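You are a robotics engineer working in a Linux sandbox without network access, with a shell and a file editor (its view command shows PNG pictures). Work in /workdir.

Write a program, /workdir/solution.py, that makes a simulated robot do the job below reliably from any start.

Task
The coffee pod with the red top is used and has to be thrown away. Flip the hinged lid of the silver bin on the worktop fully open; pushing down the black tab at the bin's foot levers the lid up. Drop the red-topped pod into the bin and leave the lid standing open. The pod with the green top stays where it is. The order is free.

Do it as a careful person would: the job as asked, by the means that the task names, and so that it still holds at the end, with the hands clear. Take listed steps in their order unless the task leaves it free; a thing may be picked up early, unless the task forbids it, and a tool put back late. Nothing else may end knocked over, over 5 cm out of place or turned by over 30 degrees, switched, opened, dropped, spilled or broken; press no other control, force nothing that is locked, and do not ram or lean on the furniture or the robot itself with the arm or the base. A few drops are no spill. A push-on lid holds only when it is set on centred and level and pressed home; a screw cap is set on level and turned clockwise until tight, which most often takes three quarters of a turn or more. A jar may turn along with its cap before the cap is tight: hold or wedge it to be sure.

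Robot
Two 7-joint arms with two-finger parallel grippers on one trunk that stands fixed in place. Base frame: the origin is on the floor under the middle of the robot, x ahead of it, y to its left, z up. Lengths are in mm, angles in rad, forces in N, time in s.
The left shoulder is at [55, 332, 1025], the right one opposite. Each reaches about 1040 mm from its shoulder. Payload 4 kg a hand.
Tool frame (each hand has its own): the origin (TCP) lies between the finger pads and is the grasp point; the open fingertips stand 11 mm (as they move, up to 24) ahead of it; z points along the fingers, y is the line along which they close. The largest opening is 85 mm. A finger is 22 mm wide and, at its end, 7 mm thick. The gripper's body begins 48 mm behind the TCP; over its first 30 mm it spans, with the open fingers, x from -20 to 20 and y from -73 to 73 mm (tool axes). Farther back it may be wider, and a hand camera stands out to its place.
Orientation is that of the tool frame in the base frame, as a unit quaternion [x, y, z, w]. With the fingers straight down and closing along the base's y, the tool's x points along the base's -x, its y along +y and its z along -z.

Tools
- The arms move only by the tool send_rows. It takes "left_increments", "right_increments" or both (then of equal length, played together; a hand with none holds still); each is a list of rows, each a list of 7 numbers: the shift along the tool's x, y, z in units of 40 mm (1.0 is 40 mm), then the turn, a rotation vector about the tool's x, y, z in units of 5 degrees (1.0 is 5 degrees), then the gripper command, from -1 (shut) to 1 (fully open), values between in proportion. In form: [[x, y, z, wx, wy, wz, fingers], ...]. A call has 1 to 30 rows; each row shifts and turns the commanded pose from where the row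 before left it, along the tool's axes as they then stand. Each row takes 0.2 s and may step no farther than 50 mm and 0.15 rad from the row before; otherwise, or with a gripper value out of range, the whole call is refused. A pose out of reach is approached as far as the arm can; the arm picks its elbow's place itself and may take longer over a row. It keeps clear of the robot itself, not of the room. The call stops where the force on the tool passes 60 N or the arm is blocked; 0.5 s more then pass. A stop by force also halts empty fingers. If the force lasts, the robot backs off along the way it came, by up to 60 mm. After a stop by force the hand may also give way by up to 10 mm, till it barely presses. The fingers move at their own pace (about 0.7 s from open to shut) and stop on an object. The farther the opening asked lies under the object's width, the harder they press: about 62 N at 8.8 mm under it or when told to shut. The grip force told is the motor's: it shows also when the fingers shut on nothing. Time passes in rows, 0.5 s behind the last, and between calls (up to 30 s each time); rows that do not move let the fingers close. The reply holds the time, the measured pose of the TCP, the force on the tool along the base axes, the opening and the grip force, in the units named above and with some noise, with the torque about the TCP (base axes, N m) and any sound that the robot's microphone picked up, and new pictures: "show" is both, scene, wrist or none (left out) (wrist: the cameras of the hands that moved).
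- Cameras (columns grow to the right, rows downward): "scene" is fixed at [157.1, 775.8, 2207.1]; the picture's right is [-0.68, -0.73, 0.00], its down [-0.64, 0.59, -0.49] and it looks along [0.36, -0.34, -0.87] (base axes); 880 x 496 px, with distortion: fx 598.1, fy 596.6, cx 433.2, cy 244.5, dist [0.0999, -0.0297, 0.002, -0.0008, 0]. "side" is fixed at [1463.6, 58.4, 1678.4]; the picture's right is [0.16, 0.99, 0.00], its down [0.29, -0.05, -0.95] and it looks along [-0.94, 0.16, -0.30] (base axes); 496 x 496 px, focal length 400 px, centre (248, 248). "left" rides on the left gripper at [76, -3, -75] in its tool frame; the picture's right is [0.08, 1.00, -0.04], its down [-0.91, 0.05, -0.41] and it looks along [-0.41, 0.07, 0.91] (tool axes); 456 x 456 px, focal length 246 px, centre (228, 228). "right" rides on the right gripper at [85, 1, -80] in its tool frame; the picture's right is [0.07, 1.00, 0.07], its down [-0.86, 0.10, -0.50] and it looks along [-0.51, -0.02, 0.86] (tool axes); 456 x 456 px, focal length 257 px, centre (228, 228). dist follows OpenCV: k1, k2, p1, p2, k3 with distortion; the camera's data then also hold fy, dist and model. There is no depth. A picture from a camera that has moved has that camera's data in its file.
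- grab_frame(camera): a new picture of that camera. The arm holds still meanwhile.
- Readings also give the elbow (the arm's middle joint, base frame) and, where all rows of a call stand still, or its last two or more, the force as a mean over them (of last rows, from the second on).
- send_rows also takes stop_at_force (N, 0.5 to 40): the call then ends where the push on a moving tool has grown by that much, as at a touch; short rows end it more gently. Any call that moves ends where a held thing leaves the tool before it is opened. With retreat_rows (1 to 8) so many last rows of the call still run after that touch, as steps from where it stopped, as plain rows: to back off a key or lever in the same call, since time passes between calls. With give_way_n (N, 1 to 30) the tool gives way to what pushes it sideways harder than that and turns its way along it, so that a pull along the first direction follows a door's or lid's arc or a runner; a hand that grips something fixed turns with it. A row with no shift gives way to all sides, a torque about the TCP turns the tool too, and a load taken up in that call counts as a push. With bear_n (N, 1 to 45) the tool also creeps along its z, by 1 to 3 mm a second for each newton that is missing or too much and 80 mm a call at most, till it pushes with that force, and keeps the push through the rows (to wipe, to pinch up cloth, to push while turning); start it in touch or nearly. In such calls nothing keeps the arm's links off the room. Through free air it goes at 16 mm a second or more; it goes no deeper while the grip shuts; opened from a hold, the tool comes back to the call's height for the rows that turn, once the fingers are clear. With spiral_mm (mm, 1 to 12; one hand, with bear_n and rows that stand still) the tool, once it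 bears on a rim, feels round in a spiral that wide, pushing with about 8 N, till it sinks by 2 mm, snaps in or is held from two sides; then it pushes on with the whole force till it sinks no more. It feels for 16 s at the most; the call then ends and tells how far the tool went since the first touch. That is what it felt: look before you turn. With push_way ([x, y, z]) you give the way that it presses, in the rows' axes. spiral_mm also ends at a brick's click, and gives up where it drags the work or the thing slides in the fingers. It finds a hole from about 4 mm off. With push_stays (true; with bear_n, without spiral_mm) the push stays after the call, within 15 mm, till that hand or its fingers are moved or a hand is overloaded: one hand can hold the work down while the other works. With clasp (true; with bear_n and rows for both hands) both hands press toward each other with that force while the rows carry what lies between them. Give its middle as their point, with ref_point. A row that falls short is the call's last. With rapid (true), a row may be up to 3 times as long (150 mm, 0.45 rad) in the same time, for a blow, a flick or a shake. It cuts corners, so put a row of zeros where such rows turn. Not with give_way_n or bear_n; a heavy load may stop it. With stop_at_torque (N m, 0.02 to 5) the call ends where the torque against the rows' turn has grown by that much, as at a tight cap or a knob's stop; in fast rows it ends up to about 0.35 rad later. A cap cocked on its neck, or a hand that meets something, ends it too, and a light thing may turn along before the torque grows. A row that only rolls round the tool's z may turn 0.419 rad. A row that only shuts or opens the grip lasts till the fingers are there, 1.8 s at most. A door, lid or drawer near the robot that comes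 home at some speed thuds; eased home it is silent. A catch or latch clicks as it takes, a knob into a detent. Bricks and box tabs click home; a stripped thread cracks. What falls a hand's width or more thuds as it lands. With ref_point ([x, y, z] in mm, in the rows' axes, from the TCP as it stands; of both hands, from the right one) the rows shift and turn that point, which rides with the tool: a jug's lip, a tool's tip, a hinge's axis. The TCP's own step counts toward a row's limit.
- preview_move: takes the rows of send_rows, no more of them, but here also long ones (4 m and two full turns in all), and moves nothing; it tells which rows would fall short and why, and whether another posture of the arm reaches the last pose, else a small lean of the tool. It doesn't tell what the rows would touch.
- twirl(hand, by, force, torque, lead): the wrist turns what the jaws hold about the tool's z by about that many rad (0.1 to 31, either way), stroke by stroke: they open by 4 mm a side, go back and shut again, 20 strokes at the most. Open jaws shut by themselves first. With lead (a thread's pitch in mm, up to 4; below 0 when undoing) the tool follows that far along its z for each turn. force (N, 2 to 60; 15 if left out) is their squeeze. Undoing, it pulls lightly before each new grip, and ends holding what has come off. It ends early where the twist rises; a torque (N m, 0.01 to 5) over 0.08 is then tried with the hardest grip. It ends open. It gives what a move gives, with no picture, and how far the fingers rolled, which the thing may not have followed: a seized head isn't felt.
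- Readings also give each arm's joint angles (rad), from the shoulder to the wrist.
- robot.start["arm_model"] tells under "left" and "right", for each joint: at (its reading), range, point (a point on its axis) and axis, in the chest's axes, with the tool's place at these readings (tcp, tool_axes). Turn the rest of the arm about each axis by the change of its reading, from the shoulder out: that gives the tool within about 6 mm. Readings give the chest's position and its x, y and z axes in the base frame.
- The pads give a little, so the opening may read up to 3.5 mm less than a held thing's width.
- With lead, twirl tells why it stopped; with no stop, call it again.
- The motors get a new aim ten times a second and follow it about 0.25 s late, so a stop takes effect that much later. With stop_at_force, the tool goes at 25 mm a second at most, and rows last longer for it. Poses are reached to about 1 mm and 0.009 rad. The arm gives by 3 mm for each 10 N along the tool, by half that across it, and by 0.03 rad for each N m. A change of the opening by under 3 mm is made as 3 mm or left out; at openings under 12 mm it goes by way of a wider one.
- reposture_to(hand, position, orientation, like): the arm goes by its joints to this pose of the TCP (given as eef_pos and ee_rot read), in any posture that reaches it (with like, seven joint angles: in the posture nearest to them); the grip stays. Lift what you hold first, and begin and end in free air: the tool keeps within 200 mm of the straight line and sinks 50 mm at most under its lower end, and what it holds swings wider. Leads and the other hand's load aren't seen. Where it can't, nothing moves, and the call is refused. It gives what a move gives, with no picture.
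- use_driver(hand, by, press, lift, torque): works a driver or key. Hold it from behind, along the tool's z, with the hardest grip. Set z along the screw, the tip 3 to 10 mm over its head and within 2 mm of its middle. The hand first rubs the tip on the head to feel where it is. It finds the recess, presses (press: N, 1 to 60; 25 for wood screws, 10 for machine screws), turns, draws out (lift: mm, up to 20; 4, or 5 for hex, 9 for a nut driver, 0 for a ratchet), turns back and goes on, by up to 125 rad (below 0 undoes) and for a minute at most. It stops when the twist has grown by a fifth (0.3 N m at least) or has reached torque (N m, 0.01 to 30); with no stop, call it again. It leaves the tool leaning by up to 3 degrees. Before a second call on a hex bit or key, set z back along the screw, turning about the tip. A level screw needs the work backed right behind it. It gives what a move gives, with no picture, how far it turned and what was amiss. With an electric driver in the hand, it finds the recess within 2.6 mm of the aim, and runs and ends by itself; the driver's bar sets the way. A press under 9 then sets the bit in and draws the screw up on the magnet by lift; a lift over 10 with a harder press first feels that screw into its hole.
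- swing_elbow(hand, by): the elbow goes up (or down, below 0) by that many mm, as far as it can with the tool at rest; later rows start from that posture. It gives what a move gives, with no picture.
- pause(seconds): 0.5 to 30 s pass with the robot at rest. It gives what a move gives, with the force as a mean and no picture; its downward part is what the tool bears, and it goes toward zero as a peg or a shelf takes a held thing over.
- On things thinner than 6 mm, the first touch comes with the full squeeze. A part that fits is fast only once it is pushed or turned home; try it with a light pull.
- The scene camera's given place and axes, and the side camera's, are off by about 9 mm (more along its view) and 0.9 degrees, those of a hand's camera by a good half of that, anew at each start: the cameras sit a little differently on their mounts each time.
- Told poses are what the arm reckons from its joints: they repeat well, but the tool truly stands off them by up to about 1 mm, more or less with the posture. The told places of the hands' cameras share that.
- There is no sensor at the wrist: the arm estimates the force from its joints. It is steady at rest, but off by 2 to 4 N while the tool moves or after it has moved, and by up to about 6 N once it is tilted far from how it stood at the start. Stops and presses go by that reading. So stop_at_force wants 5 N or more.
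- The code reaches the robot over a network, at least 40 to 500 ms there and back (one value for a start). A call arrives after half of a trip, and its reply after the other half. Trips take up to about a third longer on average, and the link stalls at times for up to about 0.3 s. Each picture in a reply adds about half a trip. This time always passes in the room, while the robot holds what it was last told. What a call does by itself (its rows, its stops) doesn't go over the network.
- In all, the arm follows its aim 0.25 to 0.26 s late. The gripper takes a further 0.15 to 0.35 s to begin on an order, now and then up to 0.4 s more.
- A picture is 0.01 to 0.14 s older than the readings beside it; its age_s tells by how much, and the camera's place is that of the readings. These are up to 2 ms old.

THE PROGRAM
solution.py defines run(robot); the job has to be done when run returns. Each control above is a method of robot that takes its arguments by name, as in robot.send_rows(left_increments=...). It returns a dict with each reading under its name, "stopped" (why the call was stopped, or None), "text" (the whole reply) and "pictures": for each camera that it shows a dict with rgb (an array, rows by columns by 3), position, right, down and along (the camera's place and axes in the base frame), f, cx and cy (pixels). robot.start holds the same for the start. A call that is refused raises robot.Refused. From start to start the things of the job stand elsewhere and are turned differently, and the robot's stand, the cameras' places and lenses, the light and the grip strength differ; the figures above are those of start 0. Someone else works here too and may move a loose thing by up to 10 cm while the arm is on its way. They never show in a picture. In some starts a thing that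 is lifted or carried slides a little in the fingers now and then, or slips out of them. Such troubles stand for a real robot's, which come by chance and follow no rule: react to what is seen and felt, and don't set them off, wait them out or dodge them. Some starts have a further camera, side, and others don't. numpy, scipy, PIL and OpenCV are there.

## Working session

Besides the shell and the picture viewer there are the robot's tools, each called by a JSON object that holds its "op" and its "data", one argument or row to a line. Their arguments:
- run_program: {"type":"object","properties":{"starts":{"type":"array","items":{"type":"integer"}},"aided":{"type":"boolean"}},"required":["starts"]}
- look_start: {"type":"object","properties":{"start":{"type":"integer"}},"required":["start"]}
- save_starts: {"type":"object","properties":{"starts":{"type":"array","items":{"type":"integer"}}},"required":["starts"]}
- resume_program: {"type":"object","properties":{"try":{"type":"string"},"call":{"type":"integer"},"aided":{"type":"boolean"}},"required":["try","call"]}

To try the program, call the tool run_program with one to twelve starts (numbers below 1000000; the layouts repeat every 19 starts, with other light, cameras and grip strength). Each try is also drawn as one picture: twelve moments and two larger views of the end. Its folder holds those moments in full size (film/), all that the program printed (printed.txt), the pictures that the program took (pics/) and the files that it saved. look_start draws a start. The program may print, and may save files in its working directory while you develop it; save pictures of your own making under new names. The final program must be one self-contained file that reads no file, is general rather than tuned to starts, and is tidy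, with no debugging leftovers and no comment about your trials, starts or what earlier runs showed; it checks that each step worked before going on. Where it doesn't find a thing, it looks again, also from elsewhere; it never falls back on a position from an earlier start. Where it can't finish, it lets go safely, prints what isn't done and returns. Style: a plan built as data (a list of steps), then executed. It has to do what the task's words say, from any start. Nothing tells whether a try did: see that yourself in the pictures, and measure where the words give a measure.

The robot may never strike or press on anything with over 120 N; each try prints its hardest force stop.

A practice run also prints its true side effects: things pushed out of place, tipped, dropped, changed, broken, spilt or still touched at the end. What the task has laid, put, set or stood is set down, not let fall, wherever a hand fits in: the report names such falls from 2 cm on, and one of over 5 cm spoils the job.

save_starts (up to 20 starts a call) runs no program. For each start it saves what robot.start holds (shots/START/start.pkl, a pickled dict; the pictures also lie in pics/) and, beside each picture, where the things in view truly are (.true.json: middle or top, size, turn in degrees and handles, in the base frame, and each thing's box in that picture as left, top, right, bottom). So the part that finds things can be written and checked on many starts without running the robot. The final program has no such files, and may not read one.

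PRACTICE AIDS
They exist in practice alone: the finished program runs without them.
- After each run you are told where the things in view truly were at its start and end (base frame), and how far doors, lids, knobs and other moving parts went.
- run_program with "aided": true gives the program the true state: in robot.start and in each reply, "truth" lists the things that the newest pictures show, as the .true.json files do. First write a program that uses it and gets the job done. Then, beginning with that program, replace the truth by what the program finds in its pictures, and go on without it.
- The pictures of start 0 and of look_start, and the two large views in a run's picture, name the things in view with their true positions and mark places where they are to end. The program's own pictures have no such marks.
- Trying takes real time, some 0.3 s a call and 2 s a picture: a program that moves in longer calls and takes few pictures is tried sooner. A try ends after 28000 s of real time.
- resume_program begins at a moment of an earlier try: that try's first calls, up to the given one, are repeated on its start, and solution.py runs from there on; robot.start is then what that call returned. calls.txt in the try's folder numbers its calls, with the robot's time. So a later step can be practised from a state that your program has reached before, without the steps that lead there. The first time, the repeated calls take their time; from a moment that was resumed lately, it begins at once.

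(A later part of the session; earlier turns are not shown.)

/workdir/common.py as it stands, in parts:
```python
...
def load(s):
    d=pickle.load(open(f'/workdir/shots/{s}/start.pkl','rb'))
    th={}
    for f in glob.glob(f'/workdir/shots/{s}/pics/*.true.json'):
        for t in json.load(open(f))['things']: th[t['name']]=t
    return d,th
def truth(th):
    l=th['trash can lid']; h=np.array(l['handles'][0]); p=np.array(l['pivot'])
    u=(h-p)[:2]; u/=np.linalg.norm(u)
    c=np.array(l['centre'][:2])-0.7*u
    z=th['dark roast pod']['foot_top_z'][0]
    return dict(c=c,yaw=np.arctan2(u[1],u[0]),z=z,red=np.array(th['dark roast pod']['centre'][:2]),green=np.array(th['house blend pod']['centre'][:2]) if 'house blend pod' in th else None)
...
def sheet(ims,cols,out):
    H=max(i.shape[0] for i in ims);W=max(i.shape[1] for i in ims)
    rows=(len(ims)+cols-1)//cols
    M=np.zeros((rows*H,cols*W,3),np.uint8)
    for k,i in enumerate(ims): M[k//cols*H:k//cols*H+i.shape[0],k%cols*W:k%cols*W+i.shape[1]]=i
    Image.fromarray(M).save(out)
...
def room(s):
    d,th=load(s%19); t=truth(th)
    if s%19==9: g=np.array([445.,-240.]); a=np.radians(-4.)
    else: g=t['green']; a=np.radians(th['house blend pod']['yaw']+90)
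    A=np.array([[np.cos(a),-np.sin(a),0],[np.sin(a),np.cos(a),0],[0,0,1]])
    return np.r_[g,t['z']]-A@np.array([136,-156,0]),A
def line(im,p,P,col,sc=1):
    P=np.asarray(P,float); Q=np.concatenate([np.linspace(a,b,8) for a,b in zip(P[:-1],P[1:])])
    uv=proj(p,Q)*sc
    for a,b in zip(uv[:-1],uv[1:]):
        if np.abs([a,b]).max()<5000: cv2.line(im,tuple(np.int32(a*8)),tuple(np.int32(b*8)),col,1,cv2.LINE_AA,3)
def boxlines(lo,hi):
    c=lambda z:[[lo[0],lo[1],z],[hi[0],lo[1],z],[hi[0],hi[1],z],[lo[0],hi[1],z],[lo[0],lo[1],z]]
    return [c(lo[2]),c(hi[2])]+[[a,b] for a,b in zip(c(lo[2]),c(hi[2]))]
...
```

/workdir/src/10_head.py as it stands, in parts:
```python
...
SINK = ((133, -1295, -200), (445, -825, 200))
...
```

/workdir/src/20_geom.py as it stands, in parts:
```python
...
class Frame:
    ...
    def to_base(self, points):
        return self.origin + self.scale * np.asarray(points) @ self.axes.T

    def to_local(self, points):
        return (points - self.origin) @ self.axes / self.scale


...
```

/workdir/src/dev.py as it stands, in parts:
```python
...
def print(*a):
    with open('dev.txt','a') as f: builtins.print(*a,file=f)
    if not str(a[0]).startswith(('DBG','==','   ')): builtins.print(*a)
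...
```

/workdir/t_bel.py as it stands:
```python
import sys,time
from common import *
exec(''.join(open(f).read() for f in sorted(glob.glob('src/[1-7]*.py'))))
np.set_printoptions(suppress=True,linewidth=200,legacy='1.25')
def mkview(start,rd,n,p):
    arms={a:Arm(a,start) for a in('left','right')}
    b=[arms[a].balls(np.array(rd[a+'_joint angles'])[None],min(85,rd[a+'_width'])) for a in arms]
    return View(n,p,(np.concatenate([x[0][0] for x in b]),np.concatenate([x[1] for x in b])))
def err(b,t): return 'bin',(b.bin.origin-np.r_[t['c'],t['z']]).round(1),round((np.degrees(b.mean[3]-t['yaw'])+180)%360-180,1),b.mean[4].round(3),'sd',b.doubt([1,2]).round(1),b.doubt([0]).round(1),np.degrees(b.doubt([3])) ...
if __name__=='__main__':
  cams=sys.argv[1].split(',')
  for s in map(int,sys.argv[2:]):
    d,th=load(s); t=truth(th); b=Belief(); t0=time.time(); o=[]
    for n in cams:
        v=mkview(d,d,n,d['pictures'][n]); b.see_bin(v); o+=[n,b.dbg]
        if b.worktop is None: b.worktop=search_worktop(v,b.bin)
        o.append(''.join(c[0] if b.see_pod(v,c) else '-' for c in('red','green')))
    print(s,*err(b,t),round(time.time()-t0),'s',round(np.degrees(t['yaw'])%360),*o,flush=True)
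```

{"op": "run_program", "data": {
  "starts": [248,250,253,255,259,263],
  "aided": true
}}

```text
start 248: the program ran to its end; ended at 229 s after 107 calls; force stops 0; side effects: none; picture: runs/018_start248/film.png
truly, at the start (base frame, mm): trash can lid middle [648.0, 214.0, 1271.0], turned to -0.0 degrees (shut 0.0, open 94.0); dark roast pod middle [912.0, 18.0, 929.0], turned -155.0 degrees; house blend pod middle [437.0, 288.0, 929.0], turned -40.0 degrees; trash can pedal middle [499.0, 209.0, 947.0], turned to -0.0 degrees (shut 0.0, open 6.0); trash can middle [649.0, 214.0, 1080.0], turned -88.0 degrees
truly, at the end (base frame, mm): trash can lid middle [797.0, 219.0, 1381.0], turned to 94.0 degrees (shut 0.0, open 94.0)
truly, parts that move: trash can lid turns from 0 (shut) to 94 (open) degrees: -0 at the start, -0 to 94 on the way, 94 at the end; trash can pedal turns from 0 (shut) to 6 (open) degrees: -0 at the start, -0 to 6.5 on the way, -0 at the end; peninsula top drawer slides from 0 (shut) to 410 (open) mm: 0 at the start, 0 to 0 on the way, 0 at the end
TRUE pod [912.0, 18.0, 929.0] 0
TRUE pod [622.0, 188.0, 1306.0] 6
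harness: putting back
drop_pod: the pod is not in the fingers
TRUE pod [925.0, 16.0, 927.0] 82
TRUE pod [632.0, 194.0, 1306.0] 79
TRUE pod [598.0, 230.0, 951.0] 82

start 250: the program ran to its end; ended at 283 s after 154 calls; force stops 0; side effects: none; picture: runs/018_start250/film.png
truly, at the start (base frame, mm): trash can lid middle [730.0, 80.0, 1283.0], turned to -0.0 degrees (shut 0.0, open 94.0); dark roast pod middle [846.0, -138.0, 942.0], turned 144.0 degrees; house blend pod middle [551.0, 201.0, 942.0], turned -38.0 degrees; trash can pedal middle [761.0, 226.0, 959.0], turned to -0.0 degrees (shut 0.0, open 6.0)
truly, at the end (base frame, mm): trash can lid middle [698.0, -65.0, 1394.0], turned to 94.0 degrees (shut 0.0, open 94.0); dark roast pod middle [846.0, -138.0, 942.0], turned 144.0 degrees; phone charger middle [849.0, 466.0, 978.0], turned -38.0 degrees; phone charger cord middle [1041.0, 443.0, 926.0]; phone charger plug middle [1156.0, 436.0, 980.0], turned -38.0 degrees
truly, parts that move: trash can lid turns from 0 (shut) to 94 (open) degrees: -0 at the start, -0 to 94 on the way, 94 at the end; trash can pedal turns from 0 (shut) to 6 (open) degrees: -0 at the start, -0 to 6.5 on the way, -0 at the end; peninsula top drawer slides from 0 (shut) to 410 (open) mm: 0 at the start, 0 to 0 on the way, 0 at the end
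TRUE pod [846.0, -138.0, 942.0] 0
press_pedal: the pedal did not go down to its stop
find_pod: the left arm was stopped on its way: stopped (left hand): the arm was blocked (forearm on something outside); the commanded pose is now the measured one
find_pod: the left arm was stopped on its way: stopped (left hand): the arm was blocked; the commanded pose is now the measured one
Not done: the red pod is not in the bin.

start 253: the program ran to its end; ended at 444 s after 180 calls; force stops 0; side effects: none; picture: runs/018_start253/film.png
truly, at the start (base frame, mm): trash can lid middle [717.0, 156.0, 1279.0], turned to -0.0 degrees (shut 0.0, open 94.0); dark roast pod middle [910.0, -157.0, 937.0], turned -119.0 degrees; house blend pod middle [462.0, 175.0, 937.0], turned -45.0 degrees; trash can pedal middle [597.0, 68.0, 955.0], turned to -0.0 degrees (shut 0.0, open 6.0); trash can middle [718.0, 156.0, 1088.0], turned -54.0 degrees
truly, at the end (base frame, mm): trash can lid middle [837.0, 244.0, 1390.0], turned to 94.0 degrees (shut 0.0, open 94.0)
truly, parts that move: trash can lid turns from 0 (shut) to 94 (open) degrees: -0 at the start, -0 to 94 on the way, 94 at the end; trash can pedal turns from 0 (shut) to 6 (open) degrees: -0 at the start, -0 to 6.5 on the way, -0 at the end; peninsula top drawer slides from 0 (shut) to 410 (open) mm: 0 at the start, 0 to 0 on the way, 0 at the end; filter tap lever turns from 0 (shut) to 60 (open) degrees: 0 at the start, 0 to 0 on the way, 0 at the end; disposer plate turns from 0 (shut) to 360 (open) degrees: 0 at the start, 0 to 0 on the way, 0 at the end
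TRUE pod [910.0, -157.0, 937.0] 0
harness: let fall from [ 910. -156. 1004.]
drop_pod: the pod is not in the fingers
TRUE pod [984.0, -222.0, 935.0] 82
TRUE pod [686.0, 192.0, 1316.0] 59
harness: putting back
TRUE pod [985.0, -224.0, 935.0] 82
drop_pod: harness
TRUE pod [680.0, 205.0, 1317.0] 59
TRUE pod [740.0, 175.0, 959.0] 82
check_lid: the lid stands at 75 degrees
share_out_work: no hand reaches the pedal
share_out_work: no hand reaches the pedal
share_out_work: no hand reaches the pedal
share_out_work: no hand reaches the pedal
share_out_work: no hand reaches the pedal
share_out_work: no hand reaches the pedal
Not done: the lid does not stand fully open.

start 255: the program ran to its end; ended at 293 s after 128 calls; force stops 0; side effects: none; picture: runs/018_start255/film.png
truly, at the start (base frame, mm): trash can lid middle [663.0, 132.0, 1278.0], turned to -0.0 degrees (shut 0.0, open 94.0); dark roast pod middle [652.0, -278.0, 936.0], turned -25.0 degrees; house blend pod middle [549.0, 328.0, 936.0], turned -95.0 degrees; trash can pedal middle [517.0, 161.0, 953.0], turned to -0.0 degrees (shut 0.0, open 6.0); trash can middle [664.0, 132.0, 1087.0], turned -101.0 degrees
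truly, at the end (base frame, mm): trash can lid middle [809.0, 103.0, 1388.0], turned to 94.0 degrees (shut 0.0, open 94.0)
truly, parts that move: trash can lid turns from 0 (shut) to 94 (open) degrees: -0 at the start, -0 to 94 on the way, 94 at the end; trash can pedal turns from 0 (shut) to 6 (open) degrees: -0 at the start, -0 to 6.5 on the way, -0 at the end; peninsula top drawer slides from 0 (shut) to 410 (open) mm: 0 at the start, 0 to 0 on the way, 0 at the end; filter tap lever turns from 0 (shut) to 60 (open) degrees: 0 at the start, 0 to 0 on the way, 0 at the end
TRUE pod [652.0, -278.0, 936.0] 0
drop_pod: the pod is not in the fingers
TRUE pod [986.0, -29.0, 934.0] 82
TRUE pod [639.0, 114.0, 1317.0] 67
harness: putting back
TRUE pod [983.0, -26.0, 934.0] 82
drop_pod: harness
TRUE pod [639.0, 105.0, 1316.0] 68
TRUE pod [631.0, 216.0, 958.0] 82

start 259: the program ran to its end; ended at 183 s after 117 calls; force stops 1, the hardest at 63 N; side effects: basket stand was pushed out of place; picture: runs/018_start259/film.png
truly, at the start (base frame, mm): trash can lid middle [726.0, 252.0, 1287.0], turned to -0.0 degrees (shut 0.0, open 94.0); dark roast pod middle [868.0, 85.0, 946.0], turned 92.0 degrees; house blend pod middle [473.0, 280.0, 946.0], turned -40.0 degrees; trash can pedal middle [590.0, 312.0, 963.0], turned to -0.0 degrees (shut 0.0, open 6.0); trash can middle [727.0, 252.0, 1097.0], turned -114.0 degrees
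truly, at the end (base frame, mm): trash can lid middle [862.0, 192.0, 1398.0], turned to 94.0 degrees (shut 0.0, open 94.0); dark roast pod middle [868.0, 85.0, 946.0], turned 92.0 degrees; phone charger plug middle [1087.0, 492.0, 984.0], turned -40.0 degrees; phone charger cord middle [971.0, 503.0, 929.0]; phone charger middle [781.0, 533.0, 982.0], turned -40.0 degrees; trash can middle [727.0, 252.0, 1097.0], turned -114.0 degrees
truly, parts that move: trash can lid turns from 0 (shut) to 94 (open) degrees: -0 at the start, -0 to 94 on the way, 94 at the end; trash can pedal turns from 0 (shut) to 6 (open) degrees: -0 at the start, -0 to 6.5 on the way, -0 at the end; peninsula top drawer slides from 0 (shut) to 410 (open) mm: 0 at the start, 0 to 0 on the way, 0 at the end
TRUE pod [868.0, 85.0, 946.0] 0
find_pod: the left arm was stopped on its way: stopped (left hand): the arm was blocked (upper arm on something outside); the commanded pose is now the measured one
find_pod: the left arm was stopped on its way: stopped (left hand): the force on the tool passed its limit at 63 N (the readings are from after the stop); the commanded pose is now the measured one
Not done: the red pod is not in the bin.

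start 263: the program ran to its end; ended at 211 s after 101 calls; force stops 0; side effects: none; picture: runs/018_start263/film.png
truly, at the start (base frame, mm): trash can lid middle [609.0, 335.0, 1281.0], turned to -0.0 degrees (shut 0.0, open 94.0); dark roast pod middle [771.0, 71.0, 940.0], turned -178.0 degrees; trash can pedal middle [532.0, 207.0, 957.0], turned to -0.0 degrees (shut 0.0, open 6.0); trash can middle [610.0, 336.0, 1091.0], turned -31.0 degrees; house blend pod middle [509.0, 511.0, 940.0], turned -86.0 degrees
truly, at the end (base frame, mm): trash can lid middle [686.0, 463.0, 1392.0], turned to 94.0 degrees (shut 0.0, open 94.0); house blend pod middle [509.0, 511.0, 940.0], turned -86.0 degrees
truly, parts that move: trash can lid turns from 0 (shut) to 94 (open) degrees: -0 at the start, -0 to 94 on the way, 94 at the end; trash can pedal turns from 0 (shut) to 6 (open) degrees: -0 at the start, -0 to 6.5 on the way, -0 at the end; peninsula top drawer slides from 0 (shut) to 410 (open) mm: 0 at the start, 0 to 0 on the way, 0 at the end; filter tap lever turns from 0 (shut) to 60 (open) degrees: 0 at the start, 0 to 0 on the way, 0 at the end
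TRUE pod [771.0, 71.0, 940.0] 0
TRUE pod [585.0, 319.0, 1319.0] 20
harness: putting back
TRUE pod [770.0, 71.0, 940.0] 0
drop_pod: harness
TRUE pod [612.0, 334.0, 1321.0] 20
TRUE pod [552.0, 269.0, 964.0] 180
```

```bash
cd /workdir && for s in 250 259; do echo ---- $s; cat runs/018_start$s/dev.txt | sed "s/\['bin', 'green', 'heading', 'red'\]/ALL/" | cut -c1-230 ; done
```

```text
---- 250
TRUE pod [846.0, -138.0, 942.0] 0
   study ['scene', 'side', 'left', 'right'] {'bin'}
   lid True [0.0, 85.0, 14.0]
== find_bin t=0.0 cpu=6.5 bin [726.4  82.7 916.3] 77.9 1.002 sd 17.9 lid 0.0 red [0. 0.] ['bin', 'heading'] [212.  97. 368. 253.] [None, None, None] 
   travel left [ 691.  406. 1178.] 49 t=17.7 cpu=0.0 
   study ['scene', 'side', 'left'] {'bin'}
   travel left [ 516.  345. 1186.] 59 t=25.2 cpu=0.0 
   study ['scene', 'side', 'left'] {'bin'}
   travel left [ 766.  319. 1174.] 20 t=35.1 cpu=0.0 
   study ['scene', 'side', 'left'] {'bin'}
   travel right [ 441.  -17. 1234.] 62 t=42.3 cpu=0.0 
   study ['scene', 'side', 'right'] {'bin'}
== inspect_bin t=42.3 cpu=10.7 bin [728.8  81.4 918.5] 77.8 0.996 sd 4.2 lid 0.0 red [0. 0.] ['bin', 'heading'] [212.  97. 368. 253.] [None, None, None] 
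== find_basket t=42.3 cpu=0.8 bin [728.8  81.4 918.5] 77.8 0.996 sd 4.2 lid 0.0 red [0. 0.] ['bin', 'heading'] [212.  97. 368. 253.] [None, None, None] 
== share_out_work t=42.3 cpu=4.6 bin [728.8  81.4 918.5] 77.8 0.996 sd 4.2 lid 0.0 red [0. 0.] ['bin', 'heading'] [212.  97. 368. 253.] [('left', 42), ('right', 42), None] 
   travel left [ 755.  244. 1022.] 42 t=55.3 cpu=0.0 
   study ['scene', 'side', 'left'] {'bin'}
DBG pedal [ 0.2 -0.1 29.4] [-1.   2.  11.1]
== press_pedal t=64.6 cpu=1.7 bin [728.8  81.4 918.5] 77.8 0.996 sd 4.2 lid 0.0 red [0. 0.] ['bin', 'heading'] [212.  97. 368. 253.] [('left', 42), ('right', 42), None] raised
press_pedal: the pedal did not go down to its stop
== let_go t=66.5 cpu=0.0 bin [728.8  81.4 918.5] 77.8 0.996 sd 4.2 lid 0.0 red [0. 0.] ['bin', 'heading'] [212.  97. 368. 253.] [('left', 42), ('right', 42), None] 
   travel left [ 680.  400. 1185.] 59 t=69.9 cpu=0.0 
   study ['scene', 'side', 'left'] {'bin'}
   travel left [ 521.  327. 1208.] 60 t=76.8 cpu=0.0 
   study ['scene', 'side', 'left'] {'bin'}
   travel left [ 767.  296. 1204.] 25 t=85.6 cpu=0.0 
   study ['scene', 'side', 'left'] {'bin'}
   travel right [ 448.  -20. 1237.] 67 t=90.9 cpu=0.0 
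   study ['scene', 'side', 'right'] {'bin'}
== inspect_bin t=90.9 cpu=10.9 bin [729.3  78.8 918.7] 77.8 0.999 sd 2.3 lid 0.0 red [0. 0.] ['bin', 'heading'] [212.  97. 368. 253.] [('left', 42), ('right', 42), None] 
== find_basket t=90.9 cpu=1.0 bin [729.3  78.8 918.7] 77.8 0.999 sd 2.3 lid 0.0 red [0. 0.] ['bin', 'heading'] [212.  97. 368. 253.] [('left', 42), ('right', 42), None] 
== share_out_work t=90.9 cpu=4.9 bin [729.3  78.8 918.7] 77.8 0.999 sd 2.3 lid 0.0 red [0. 0.] ['bin', 'heading'] [212.  97. 368. 253.] [('left', 40), ('right', 42), None] 
   travel left [ 768.  239. 1023.] 40 t=102.0 cpu=0.0 
   study ['scene', 'side', 'left'] {'bin'}
DBG pedal [ 0.2 -0.7  0.5] [-2.2  2.2 14.9]
   lid True [68.5, 162.0, 102.0]
== press_pedal t=115.0 cpu=2.2 bin [729.3  78.9 919. ] 77.8 0.998 sd 2.0 lid 68.0 red [0. 0.] ['bin', 'heading'] [212.  97. 368. 253.] [('left', 40), ('right', 42), None] 
   travel right [ 643.   94. 1417.] 52 t=138.7 cpu=0.6 
   study ['scene', 'side'] {'bin'}
DBG lid None None [-0.  -0.3 -0.3] [1.3 0.6 0.2]
== push_lid t=146.8 cpu=2.9 bin [729.3  78.9 919. ] 77.8 0.998 sd 2.0 lid 94.0 red [0. 0.] ['bin', 'heading'] [212.  97. 368. 253.] [('left', 40), ('right', 52), None] 
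== let_go t=151.2 cpu=0.0 bin [729.3  78.9 919. ] 77.8 0.998 sd 2.0 lid 94.0 red [0. 0.] ['bin', 'heading'] [212.  97. 368. 253.] [('left', 40), ('right', 52), None] 
   study ['scene', 'side', 'left', 'right'] {'bin'}
   lid True [94.5, 184.0, 82.0]
== check_lid t=151.2 cpu=1.4 bin [729.3  78.9 919. ] 77.8 0.998 sd 2.0 lid 94.5 red [0. 0.] ['bin', 'heading'] [212.  97. 368. 253.] [('left', 40), ('right', 52), None] 
   study ['scene', 'side'] {'bin'}
   fallen ['scene', 'side'] (array([ 440.68379123, 1125.23670566,  918.71701297]), -0.12392935717642518)
   travel left [ 724.  485. 1122.] 62 t=160.0 cpu=0.0 
   study ['scene', 'side', 'left'] {'bin'}
   fallen ['left'] (array([814.85120583, 459.72081327, 918.71701297]), 0.06643610508601966)
   fallen ['left'] (array([814.85120583, 459.72081327, 918.71701297]), 0.06643610508601966)
   travel left [ 736.  533. 1126.] 60 t=165.7 cpu=0.0 
   study ['scene', 'side', 'left'] {'bin'}
   fallen ['left'] (array([840.95579181, 500.5077684 , 918.71701297]), 0.04427296608006992)
   fallen ['left'] (array([840.95579181, 500.5077684 , 918.71701297]), 0.04427296608006992)
   travel left [ 633.  759. 1126.] 59 t=171.7 cpu=0.0 
   study ['scene', 'side', 'left'] {'bin'}
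   fallen ['left'] (array([677.94333917, 816.42323363, 918.71701297]), -0.06926374106909775)
   fallen ['left'] (array([677.94333917, 816.42323363, 918.71701297]), -0.06926374106909775)
   travel left [ 902.  689. 1101.] 19 t=183.2 cpu=0.0 raised
== find_pod t=183.2 cpu=11.8 bin [728.8  79.7 919.2] 77.8 0.999 sd 1.8 lid 94.5 red [0. 0.] ['bin', 'heading'] [212.  97. 368. 253.] [('left', 40), ('right', 52), None] raised
find_pod: the left arm was stopped on its way: stopped (left hand): the arm was blocked (forearm on something outside); the commanded pose is now the measured one
== let_go t=183.2 cpu=0.0 bin [728.8  79.7 919.2] 77.8 0.999 sd 1.8 lid 94.5 red [0. 0.] ['bin', 'heading'] [212.  97. 368. 253.] [('left', 40), ('right', 52), None] 
   study ['scene', 'side'] {'bin'}
   fallen ['scene', 'side'] (array([618.86413722, 578.85026562, 918.71701297]), 0.04583451906812103)
   travel left [ 578.  627. 1137.] 61 t=191.3 cpu=0.0 
   study ['scene', 'side', 'left'] {'bin'}
   fallen ['left'] (array([640.39536313, 711.90106619, 918.71701297]), 0.027283158506060223)
   fallen ['left'] (array([640.39536313, 711.90106619, 918.71701297]), 0.027283158506060223)
   travel left [ 561.  740. 1132.] 64 t=197.6 cpu=0.0 
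   study ['scene', 'side', 'left'] {'bin'}
   fallen ['left'] (array([626.62775092, 818.51106948, 918.71701297]), -0.05384570186037435)
   fallen ['left'] (array([626.62775092, 818.51106948, 918.71701297]), -0.05384570186037435)
   travel left [ 757.  383. 1130.] 59 t=205.4 cpu=0.0 
   study ['scene', 'side', 'left'] {'bin'}
   fallen ['left'] (array([814.02428475, 457.31793934, 918.71701297]), 0.0019241374654867527)
   fallen ['left'] (array([814.02428475, 457.31793934, 918.71701297]), 0.0019241374654867527)
   travel left [ 753.  502. 1122.] 60 t=211.2 cpu=0.0 
   study ['scene', 'side', 'left'] {'bin'}
   fallen ['left'] (array([814.85120583, 459.72081327, 918.71701297]), 0.08143146707950388)
   fallen ['left'] (array([814.85120583, 459.72081327, 918.71701297]), 0.08143146707950388)
   travel left [ 540.  832. 1126.] 59 t=218.2 cpu=0.0 
   study ['scene', 'side', 'left'] {'bin'}
   fallen ['left'] (array([536.70768283, 881.5259893 , 918.71701297]), -0.09503759762593497)
   fallen ['left'] (array([536.70768283, 881.5259893 , 918.71701297]), -0.09503759762593497)
   travel left [ 890.  675. 1088.] 29 t=228.5 cpu=0.0 
   study ['scene', 'side', 'left'] {'bin'}
   fallen ['left'] (array([978.87900286, 584.5815725 , 918.71701297]), -0.33894697159049036)
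   fallen ['left'] (array([978.87900286, 584.5815725 , 918.71701297]), -0.33894697159049036)
   travel left [ 778.  884. 1084.] 32 t=234.8 cpu=0.0 
   study ['scene', 'side', 'left'] {'bin'}
   fallen ['left'] (array([ 965.01275271, 1065.95547321,  918.71701297]), -0.12110488250299939)
   fallen ['left'] (array([ 965.01275271, 1065.95547321,  918.71701297]), -0.12110488250299939)
   travel left [ 805.  959. 1061.] 6 t=242.0 cpu=0.0 
   study ['scene', 'side', 'left'] {'bin'}
   fallen ['left'] (array([ 966.85145064, 1027.1896913 ,  918.71701297]), -0.0914095103977732)
   fallen ['left'] (array([ 966.85145064, 1027.1896913 ,  918.71701297]), -0.0914095103977732)
   travel left [ 475.  890. 1130.] 55 t=250.0 cpu=0.0 
   study ['scene', 'side', 'left'] {'bin'}
   fallen ['left'] (array([ 465.88042386, 1018.49652007,  918.71701297]), -0.05999050652134691)
   fallen ['left'] (array([ 465.88042386, 1018.49652007,  918.71701297]), -0.05999050652134691)
   travel left [ 389.  963. 1129.] 57 t=255.7 cpu=0.0 
   study ['scene', 'side', 'left'] {'bin'}
   fallen ['left'] (array([671.51010795, 975.39614489, 918.71701297]), -0.06168920025744834)
   fallen ['left'] (array([671.51010795, 975.39614489, 918.71701297]), -0.06168920025744834)
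   travel left [ 579.  925. 1112.] 50 t=262.2 cpu=0.0 
   study ['scene', 'side', 'left'] {'bin'}
   fallen ['left'] (array([629.70380991, 918.99531356, 918.71701297]), 0.13421108888384675)
   fallen ['left'] (array([629.70380991, 918.99531356, 918.71701297]), 0.13421108888384675)
   travel left [ 933.  671. 1126.] -31 t=272.9 cpu=0.0 raised
== find_pod t=272.9 cpu=36.0 bin [728.7  80.  919.3] 77.8 0.999 sd 1.7 lid 94.5 red [0. 0.] ['bin', 'heading'] [212.  97. 368. 253.] [('left', 40), ('right', 52), None] raised
find_pod: the left arm was stopped on its way: stopped (left hand): the arm was blocked; the commanded pose is now the measured one
== let_go t=272.9 cpu=0.0 bin [728.7  80.  919.3] 77.8 0.999 sd 1.7 lid 94.5 red [0. 0.] ['bin', 'heading'] [212.  97. 368. 253.] [('left', 40), ('right', 52), None] 
   travel right [ 365. -508. 1162.] 171 t=282.6 cpu=0.3 
Not done: the red pod is not in the bin.
---- 259
TRUE pod [868.0, 85.0, 946.0] 0
   study ['scene', 'side', 'left', 'right'] {'bin'}
   lid True [0.5, 102.0, 35.0]
== find_bin t=0.0 cpu=5.9 bin [730.4 249.4 924.5] 155.9 1.002 sd 8.7 lid 0.0 red [0. 0.] ['bin', 'heading'] [212.  97. 368. 253.] [None, None, None] 
   travel left [ 448.  447. 1192.] 58 t=13.1 cpu=0.0 
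   study ['scene', 'side', 'left'] {'bin'}
   travel right [ 478.   58. 1224.] 58 t=20.1 cpu=0.0 
   study ['scene', 'side', 'right'] {'bin'}
   travel left [ 560.  551. 1188.] 55 t=28.7 cpu=0.0 
   study ['scene', 'side', 'left'] {'bin'}
   travel right [ 678.  -91. 1186.] 56 t=35.4 cpu=0.0 
   study ['scene', 'side', 'right'] {'bin'}
== inspect_bin t=35.4 cpu=10.0 bin [726.9 250.1 923.6] 155.9 0.998 sd 1.2 lid 0.0 red [0. 0.] ['bin', 'heading'] [212.  97. 368. 253.] [None, None, None] 
== find_basket t=35.4 cpu=0.5 bin [726.9 250.1 923.6] 155.9 0.998 sd 1.2 lid 0.0 red [0. 0.] ['bin', 'heading'] [272.  97. 300. 141.] [None, None, None] 
== share_out_work t=35.4 cpu=4.3 bin [726.9 250.1 923.6] 155.9 0.998 sd 1.2 lid 0.0 red [0. 0.] ['bin', 'heading'] [272.  97. 300. 141.] [('right', 42), ('left', 81), None] 
   travel right [ 575.  311. 1029.] 42 t=54.5 cpu=0.2 
   study ['scene', 'side', 'right'] {'bin'}
DBG pedal [ 0.6 -0.6  0.1] [-1.6 -1.  13.5]
   lid True [69.0, 159.0, 42.0]
== press_pedal t=66.6 cpu=2.5 bin [727.1 250.4 923.7] 155.9 0.997 sd 1.0 lid 68.0 red [0. 0.] ['bin', 'heading'] [272.  97. 300. 141.] [('right', 42), ('left', 81), None] 
   travel left [ 702.  235. 1456.] 87 t=77.6 cpu=0.0 
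   study ['scene', 'side'] {'bin'}
DBG lid None None [-0.2  1.3  0. ] [-1.1  0.4  1.8]
== push_lid t=84.6 cpu=2.1 bin [727.1 250.4 923.7] 155.9 0.997 sd 1.0 lid 94.0 red [0. 0.] ['bin', 'heading'] [272.  97. 300. 141.] [('right', 42), ('left', 87), None] 
== let_go t=88.8 cpu=0.0 bin [727.1 250.4 923.7] 155.9 0.997 sd 1.0 lid 94.0 red [0. 0.] ['bin', 'heading'] [272.  97. 300. 141.] [('right', 42), ('left', 87), None] 
   study ['scene', 'side', 'left', 'right'] {'bin'}
   lid True [94.5, 201.0, 38.0]
== check_lid t=88.8 cpu=1.6 bin [727.1 250.4 923.7] 155.9 0.997 sd 1.0 lid 94.5 red [0. 0.] ['bin', 'heading'] [272.  97. 300. 141.] [('right', 42), ('left', 87), None] 
   study ['scene', 'side'] {'bin'}
   fallen ['scene', 'side'] (array([764.8473084 , 686.91710574, 923.55589197]), 0.0975409202424784)
   travel left [ 654.  707. 1123.] 49 t=101.9 cpu=0.2 
   study ['scene', 'side', 'left'] {'bin'}
   fallen ['left'] (array([776.17930133, 572.94185349, 923.55589197]), 0.04774967552179599)
   fallen ['left'] (array([776.17930133, 572.94185349, 923.55589197]), 0.04774967552179599)
   travel left [ 679.  611. 1129.] 61 t=107.2 cpu=0.0 
   study ['scene', 'side', 'left'] {'bin'}
   fallen ['left'] (array([784.37727151, 566.18909373, 923.55589197]), 0.10474258115314322)
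   fallen ['left'] (array([784.37727151, 566.18909373, 923.55589197]), 0.10474258115314322)
   travel left [ 835.  493. 1104.] -1 t=116.5 cpu=0.0 raised
== find_pod t=116.5 cpu=10.4 bin [727.2 250.6 923.6] 155.9 0.997 sd 1.0 lid 94.5 red [0. 0.] ['bin', 'heading'] [272.  97. 300. 141.] [('right', 42), ('left', 87), None] raised
find_pod: the left arm was stopped on its way: stopped (left hand): the arm was blocked (upper arm on something outside); the commanded pose is now the measured one
== let_go t=116.5 cpu=0.0 bin [727.2 250.6 923.6] 155.9 0.997 sd 1.0 lid 94.5 red [0. 0.] ['bin', 'heading'] [272.  97. 300. 141.] [('right', 42), ('left', 87), None] 
   study ['scene', 'side'] {'bin'}
   fallen ['scene', 'side'] (array([538.12611138, 589.81983838, 923.55589197]), -0.00899635705223159)
   travel left [ 455.  644. 1130.] 62 t=122.0 cpu=0.0 
   study ['scene', 'side', 'left'] {'bin'}
   fallen ['left'] (array([743.05356919, 534.86124611, 923.55589197]), -0.04724214777755664)
   fallen ['left'] (array([743.05356919, 534.86124611, 923.55589197]), -0.04724214777755664)
   travel left [ 664.  616. 1108.] 59 t=128.9 cpu=0.0 
   study ['scene', 'side', 'left'] {'bin'}
   fallen ['left'] (array([775.48685068, 568.09055359, 923.55589197]), 0.052702877897902234)
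   fallen ['left'] (array([775.48685068, 568.09055359, 923.55589197]), 0.052702877897902234)
   travel left [ 888.  483. 1056.] 7 t=137.7 cpu=0.0 
   study ['scene', 'side', 'left'] {'bin'}
   fallen ['left'] (array([1001.04645005,  524.63659094,  923.55589197]), -0.14934200126545355)
   fallen ['left'] (array([1001.04645005,  524.63659094,  923.55589197]), -0.14934200126545355)
   travel left [ 855.  587. 1067.] 31 t=143.1 cpu=0.0 
   study ['scene', 'side', 'left'] {'bin'}
   fallen ['left'] (array([1117.05118109,  363.22116347,  923.55589197]), -0.3247764454116839)
   fallen ['left'] (array([1117.05118109,  363.22116347,  923.55589197]), -0.3247764454116839)
   travel left [ 655.  642. 1122.] 60 t=149.4 cpu=0.0 
   study ['scene', 'side', 'left'] {'bin'}
   fallen ['left'] (array([774.0807612 , 569.83227432, 923.55589197]), 0.039640788739433774)
   fallen ['left'] (array([774.0807612 , 569.83227432, 923.55589197]), 0.039640788739433774)
   travel right [ 829.  -87. 1168.] -6 t=164.4 cpu=0.4 
   study ['scene', 'side', 'right'] {'bin'}
   fallen ['right'] (array([1003.0326626 ,  405.74972968,  923.55589197]), -0.6723857827022874)
   fallen ['right'] (array([1003.0326626 ,  405.74972968,  923.55589197]), -0.6723857827022874)
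   travel left [ 790.  802. 1093.] 31 t=171.9 cpu=0.0 
   study ['scene', 'side', 'left'] {'bin'}
   fallen ['left'] (array([456.26969755, 523.1250222 , 923.55589197]), -0.5151524620975492)
   fallen ['left'] (array([456.26969755, 523.1250222 , 923.55589197]), -0.5151524620975492)
   travel left [ 999.  556. 1088.] -22 t=178.2 cpu=0.0 
   study ['scene', 'side', 'left'] {'bin'}
   fallen ['left'] (array([993.85122829, 665.48433126, 923.55589197]), -0.22995901254594237)
   fallen ['left'] (array([993.85122829, 665.48433126, 923.55589197]), -0.22995901254594237)
   travel left [ 985.  606. 1089.] -44 t=183.1 cpu=0.0 raised
== find_pod t=183.1 cpu=29.3 bin [727.3 250.9 923.8] 156.0 0.997 sd 0.9 lid 94.5 red [0. 0.] ['bin', 'heading'] [272.  97. 300. 141.] [('right', 42), ('left', 87), None] raised
find_pod: the left arm was stopped on its way: stopped (left hand): the force on the tool passed its limit at 63 N (the readings are from after the stop); the commanded pose is now the measured one
== let_go t=183.1 cpu=0.0 bin [727.3 250.9 923.8] 156.0 0.997 sd 0.9 lid 94.5 red [0. 0.] ['bin', 'heading'] [272.  97. 300. 141.] [('right', 42), ('left', 87), None] 
Not done: the red pod is not in the bin.
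```

View /workdir/runs/018_start259/film.png

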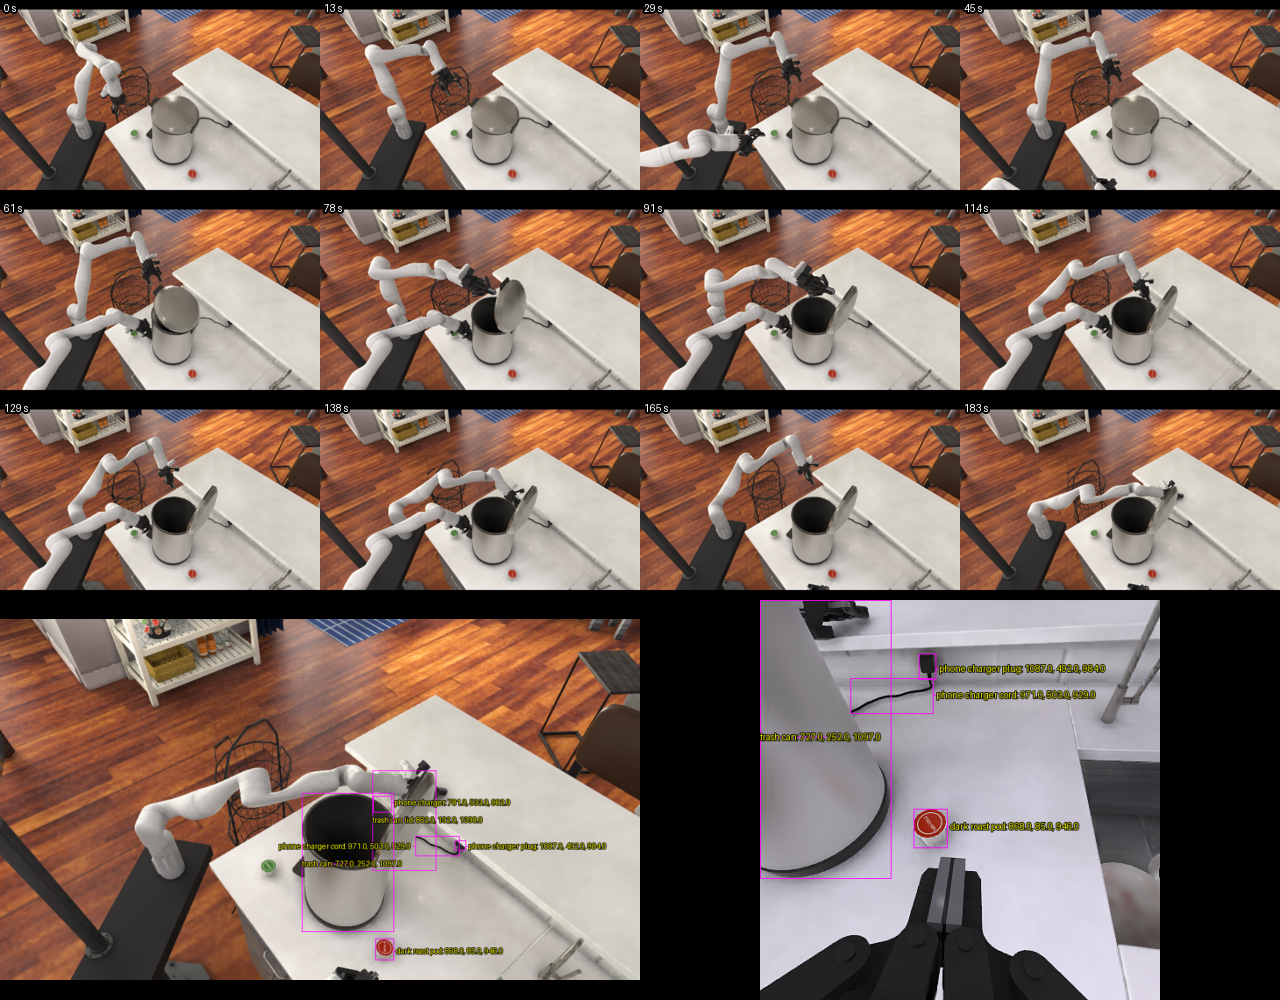

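```bash
cd /workdir && cat > t_wt1.py <<'E'
from t_bel import *
ims=[]
for d in sys.argv[1:]:
    st,L=pickle.load(open(d+'/log.pkl','rb')); s=int(d.split('start')[1])
    O,A=room(s); p=dict(L[0]['pics'])['scene']; p={a:(np.array(b) if isinstance(b,list) else b) for a,b in p.items()}; im=p['rgb'].copy()
    for (o,a),col in (((O,A),(0,255,0)),(L[-1]['worktop'],(255,0,0))):
        W=Frame(o,a); print(d,o.round(),np.degrees(np.arctan2(a[1,0],a[0,0])).round())
        line(im,p,W.to_base([[600,0,0],[0,0,0],[0,-1400,0]]),col)
        line(im,p,W.to_base(boxlines((*SINK[0][:2],0),(*SINK[1][:2],0))[0]),col)
    ims.append(im)
sheet(ims,1,'v/a.png')
E
python t_wt1.py runs/018_start250 runs/018_start259; ls shots
```

```text
runs/018_start250 [344. 190. 920.] 52.0
runs/018_start250 [ 373. 1160.  919.] 25.0
runs/018_start259 [266. 276. 924.] 50.0
runs/018_start259 [1117. 1279.  924.] -40.0
0
1
10
11
12
13
14
15
16
17
18
19
2
20
21
22
23
24
25
26
27
28
29
3
30
31
32
33
34
35
36
37
38
39
4
5
6
7
8
9
```

View /workdir/v/a.png

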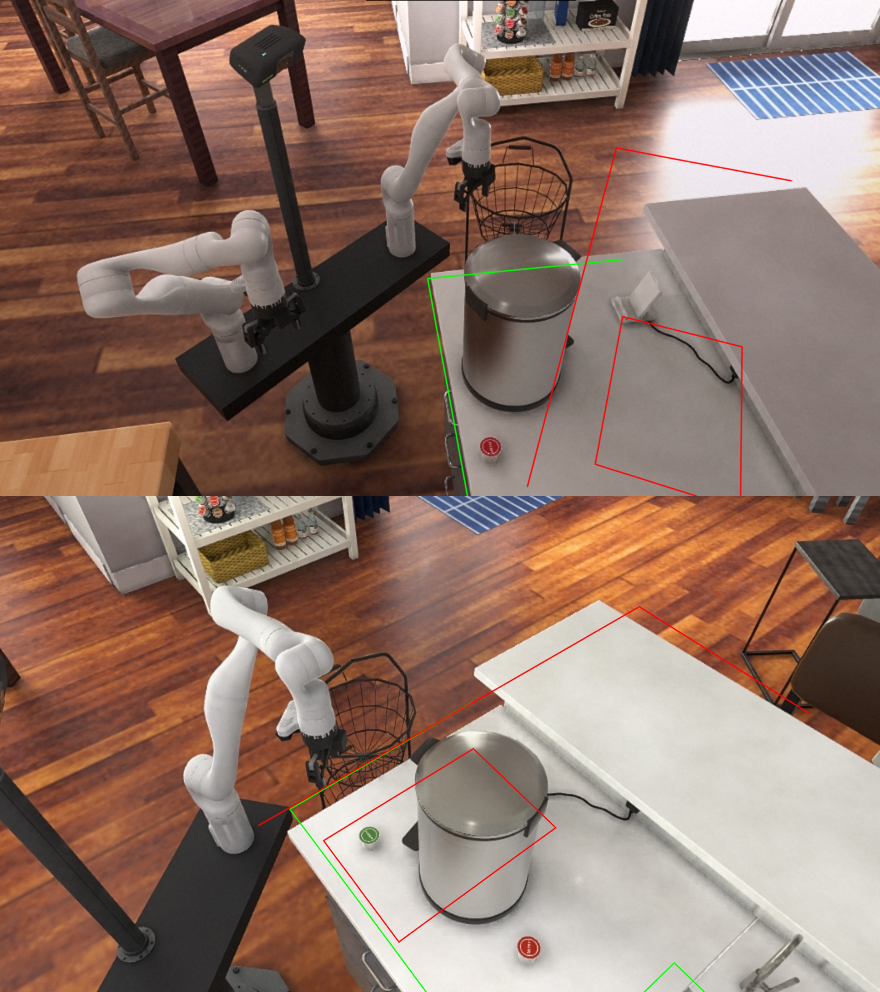

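{"op": "save_starts", "data": {
  "starts": [250,259,253,1000,1001,1002,1003,1004,1005,1006,1007,1008,1009,1010,1011,1012,1013,1014,1015,1016]
}}

```text
shots/250: start.pkl, pics/000_scene.true.json, pics/000_right.true.json, pics/000_left.true.json, pics/000_side.true.json
shots/259: start.pkl, pics/000_scene.true.json, pics/000_right.true.json, pics/000_left.true.json, pics/000_side.true.json
shots/253: start.pkl, pics/000_scene.true.json, pics/000_right.true.json, pics/000_left.true.json, pics/000_side.true.json
shots/1000: start.pkl, pics/000_scene.true.json, pics/000_right.true.json, pics/000_left.true.json, pics/000_side.true.json
shots/1001: start.pkl, pics/000_scene.true.json, pics/000_right.true.json, pics/000_left.true.json, pics/000_side.true.json
shots/1002: start.pkl, pics/000_scene.true.json, pics/000_right.true.json, pics/000_left.true.json, pics/000_side.true.json
shots/1003: start.pkl, pics/000_scene.true.json, pics/000_right.true.json, pics/000_left.true.json, pics/000_side.true.json
shots/1004: start.pkl, pics/000_scene.true.json, pics/000_right.true.json, pics/000_left.true.json, pics/000_side.true.json
shots/1005: start.pkl, pics/000_scene.true.json, pics/000_right.true.json, pics/000_left.true.json, pics/000_side.true.json
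shots/1006: start.pkl, pics/000_scene.true.json, pics/000_right.true.json, pics/000_left.true.json, pics/000_side.true.json
shots/1007: start.pkl, pics/000_scene.true.json, pics/000_right.true.json, pics/000_left.true.json, pics/000_side.true.json
shots/1008: start.pkl, pics/000_scene.true.json, pics/000_right.true.json, pics/000_left.true.json, pics/000_side.true.json
shots/1009: start.pkl, pics/000_scene.true.json, pics/000_right.true.json, pics/000_left.true.json, pics/000_side.true.json
shots/1010: start.pkl, pics/000_scene.true.json, pics/000_right.true.json, pics/000_left.true.json, pics/000_side.true.json
shots/1011: start.pkl, pics/000_scene.true.json, pics/000_right.true.json, pics/000_left.true.json, pics/000_side.true.json
shots/1012: start.pkl, pics/000_scene.true.json, pics/000_right.true.json, pics/000_left.true.json, pics/000_side.true.json
shots/1013: start.pkl, pics/000_scene.true.json, pics/000_right.true.json, pics/000_left.true.json, pics/000_side.true.json
shots/1014: start.pkl, pics/000_scene.true.json, pics/000_right.true.json, pics/000_left.true.json, pics/000_side.true.json
shots/1015: start.pkl, pics/000_scene.true.json, pics/000_right.true.json, pics/000_left.true.json, pics/000_side.true.json
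shots/1016: start.pkl, pics/000_scene.true.json, pics/000_right.true.json, pics/000_left.true.json, pics/000_side.true.json
```

```bash
cd /workdir && df -h . | tail -1; du -sh shots runs; python - <<'E'
from t_bel import *
for s in range(19):
    O,A=room(s); W=Frame(O,A); d,th=load(s); t=truth(th)
    print(s,np.degrees(np.arctan2(A[1,0],A[0,0])).round(),'bin',W.to_local(np.r_[t['c'],0])[:2].round(),'red',W.to_local(np.r_[t['red'],0])[:2].round(),'robot',W.to_local(np.zeros(3))[:2].round())
E
```

```text
/dev/vda        252G  6.4G   75G   8% /
286M	shots
4.4G	runs
0 6.0 bin [ 158. -361.] red [ 187. -589.] robot [-436. -885.]
1 50.0 bin [ 215. -366.] red [ 234. -693.] robot [-366.   -6.]
2 5.0 bin [ 167. -413.] red [ 360. -662.] robot [-366. -886.]
3 52.0 bin [ 150. -372.] red [  50. -597.] robot [-362.  154.]
4 41.0 bin [ 257. -393.] red [ 214. -729.] robot [-330.   30.]
5 38.0 bin [ 240. -455.] red [  37. -707.] robot [-296.   76.]
6 45.0 bin [ 304. -350.] red [ 218. -708.] robot [-314.   47.]
7 39.0 bin [ 231. -407.] red [ 162. -682.] robot [-362.   54.]
8 -5.0 bin [ 267. -341.] red [ 291. -751.] robot [-382. -531.]
9 -4.0 bin [ 246. -371.] red [ 173. -758.] robot [-325.   52.]
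10 45.0 bin [ 214. -418.] red [ 175. -744.] robot [-370.   -1.]
11 5.0 bin [ 375. -590.] red [  91. -595.] robot [-372.   64.]
12 50.0 bin [ 277. -368.] red [ 241. -584.] robot [-383.   26.]
13 2.0 bin [ 247. -424.] red [ 330. -714.] robot [-391. -792.]
14 -7.0 bin [ 375. -416.] red [  66. -599.] robot [-363. -472.]
15 44.0 bin [ 172. -428.] red [ 144. -752.] robot [-391.   -3.]
16 4.0 bin [ 224. -338.] red [ 367. -613.] robot [-407. -630.]
17 3.0 bin [ 247. -344.] red [ 374. -656.] robot [-411. -640.]
18 -7.0 bin [ 263. -510.] red [ 209. -734.] robot [-392. -622.]
```

{"op": "save_starts", "data": {
  "starts": [1017,1018,1019,1020,1021,1022,1023,1024,1025,1026,1027,1028,1029,1030,1031,1032,1033,1034,1035,1036]
}}

```text
shots/1017: start.pkl, pics/000_scene.true.json, pics/000_right.true.json, pics/000_left.true.json, pics/000_side.true.json
shots/1018: start.pkl, pics/000_scene.true.json, pics/000_right.true.json, pics/000_left.true.json, pics/000_side.true.json
shots/1019: start.pkl, pics/000_scene.true.json, pics/000_right.true.json, pics/000_left.true.json, pics/000_side.true.json
shots/1020: start.pkl, pics/000_scene.true.json, pics/000_right.true.json, pics/000_left.true.json, pics/000_side.true.json
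shots/1021: start.pkl, pics/000_scene.true.json, pics/000_right.true.json, pics/000_left.true.json, pics/000_side.true.json
shots/1022: start.pkl, pics/000_scene.true.json, pics/000_right.true.json, pics/000_left.true.json, pics/000_side.true.json
shots/1023: start.pkl, pics/000_scene.true.json, pics/000_right.true.json, pics/000_left.true.json, pics/000_side.true.json
shots/1024: start.pkl, pics/000_scene.true.json, pics/000_right.true.json, pics/000_left.true.json, pics/000_side.true.json
shots/1025: start.pkl, pics/000_scene.true.json, pics/000_right.true.json, pics/000_left.true.json, pics/000_side.true.json
shots/1026: start.pkl, pics/000_scene.true.json, pics/000_right.true.json, pics/000_left.true.json, pics/000_side.true.json
shots/1027: start.pkl, pics/000_scene.true.json, pics/000_right.true.json, pics/000_left.true.json, pics/000_side.true.json
shots/1028: start.pkl, pics/000_scene.true.json, pics/000_right.true.json, pics/000_left.true.json, pics/000_side.true.json
shots/1029: start.pkl, pics/000_scene.true.json, pics/000_right.true.json, pics/000_left.true.json, pics/000_side.true.json
shots/1030: start.pkl, pics/000_scene.true.json, pics/000_right.true.json, pics/000_left.true.json, pics/000_side.true.json
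shots/1031: start.pkl, pics/000_scene.true.json, pics/000_right.true.json, pics/000_left.true.json, pics/000_side.true.json
shots/1032: start.pkl, pics/000_scene.true.json, pics/000_right.true.json, pics/000_left.true.json, pics/000_side.true.json
shots/1033: start.pkl, pics/000_scene.true.json, pics/000_right.true.json, pics/000_left.true.json, pics/000_side.true.json
shots/1034: start.pkl, pics/000_scene.true.json, pics/000_right.true.json, pics/000_left.true.json, pics/000_side.true.json
shots/1035: start.pkl, pics/000_scene.true.json, pics/000_right.true.json, pics/000_left.true.json, pics/000_side.true.json
shots/1036: start.pkl, pics/000_scene.true.json, pics/000_right.true.json, pics/000_left.true.json, pics/000_side.true.json
```

{"op": "save_starts", "data": {
  "starts": [1037,1038,1039,1040,1041,1042,1043,1044,1045,1046,1047,1048,1049,1050,1051,1052,1053,1054,1055,1056]
}}

```text
shots/1037: start.pkl, pics/000_scene.true.json, pics/000_right.true.json, pics/000_left.true.json, pics/000_side.true.json
shots/1038: start.pkl, pics/000_scene.true.json, pics/000_right.true.json, pics/000_left.true.json, pics/000_side.true.json
shots/1039: start.pkl, pics/000_scene.true.json, pics/000_right.true.json, pics/000_left.true.json, pics/000_side.true.json
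shots/1040: start.pkl, pics/000_scene.true.json, pics/000_right.true.json, pics/000_left.true.json, pics/000_side.true.json
shots/1041: start.pkl, pics/000_scene.true.json, pics/000_right.true.json, pics/000_left.true.json, pics/000_side.true.json
shots/1042: start.pkl, pics/000_scene.true.json, pics/000_right.true.json, pics/000_left.true.json, pics/000_side.true.json
shots/1043: start.pkl, pics/000_scene.true.json, pics/000_right.true.json, pics/000_left.true.json, pics/000_side.true.json
shots/1044: start.pkl, pics/000_scene.true.json, pics/000_right.true.json, pics/000_left.true.json, pics/000_side.true.json
shots/1045: start.pkl, pics/000_scene.true.json, pics/000_right.true.json, pics/000_left.true.json, pics/000_side.true.json
shots/1046: start.pkl, pics/000_scene.true.json, pics/000_right.true.json, pics/000_left.true.json, pics/000_side.true.json
shots/1047: start.pkl, pics/000_scene.true.json, pics/000_right.true.json, pics/000_left.true.json, pics/000_side.true.json
shots/1048: start.pkl, pics/000_scene.true.json, pics/000_right.true.json, pics/000_left.true.json, pics/000_side.true.json
shots/1049: start.pkl, pics/000_scene.true.json, pics/000_right.true.json, pics/000_left.true.json, pics/000_side.true.json
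shots/1050: start.pkl, pics/000_scene.true.json, pics/000_right.true.json, pics/000_left.true.json, pics/000_side.true.json
shots/1051: start.pkl, pics/000_scene.true.json, pics/000_right.true.json, pics/000_left.true.json, pics/000_side.true.json
shots/1052: start.pkl, pics/000_scene.true.json, pics/000_right.true.json, pics/000_left.true.json, pics/000_side.true.json
shots/1053: start.pkl, pics/000_scene.true.json, pics/000_right.true.json, pics/000_left.true.json, pics/000_side.true.json
shots/1054: start.pkl, pics/000_scene.true.json, pics/000_right.true.json, pics/000_left.true.json, pics/000_side.true.json
shots/1055: start.pkl, pics/000_scene.true.json, pics/000_right.true.json, pics/000_left.true.json, pics/000_side.true.json
shots/1056: start.pkl, pics/000_scene.true.json, pics/000_right.true.json, pics/000_left.true.json, pics/000_side.true.json
```

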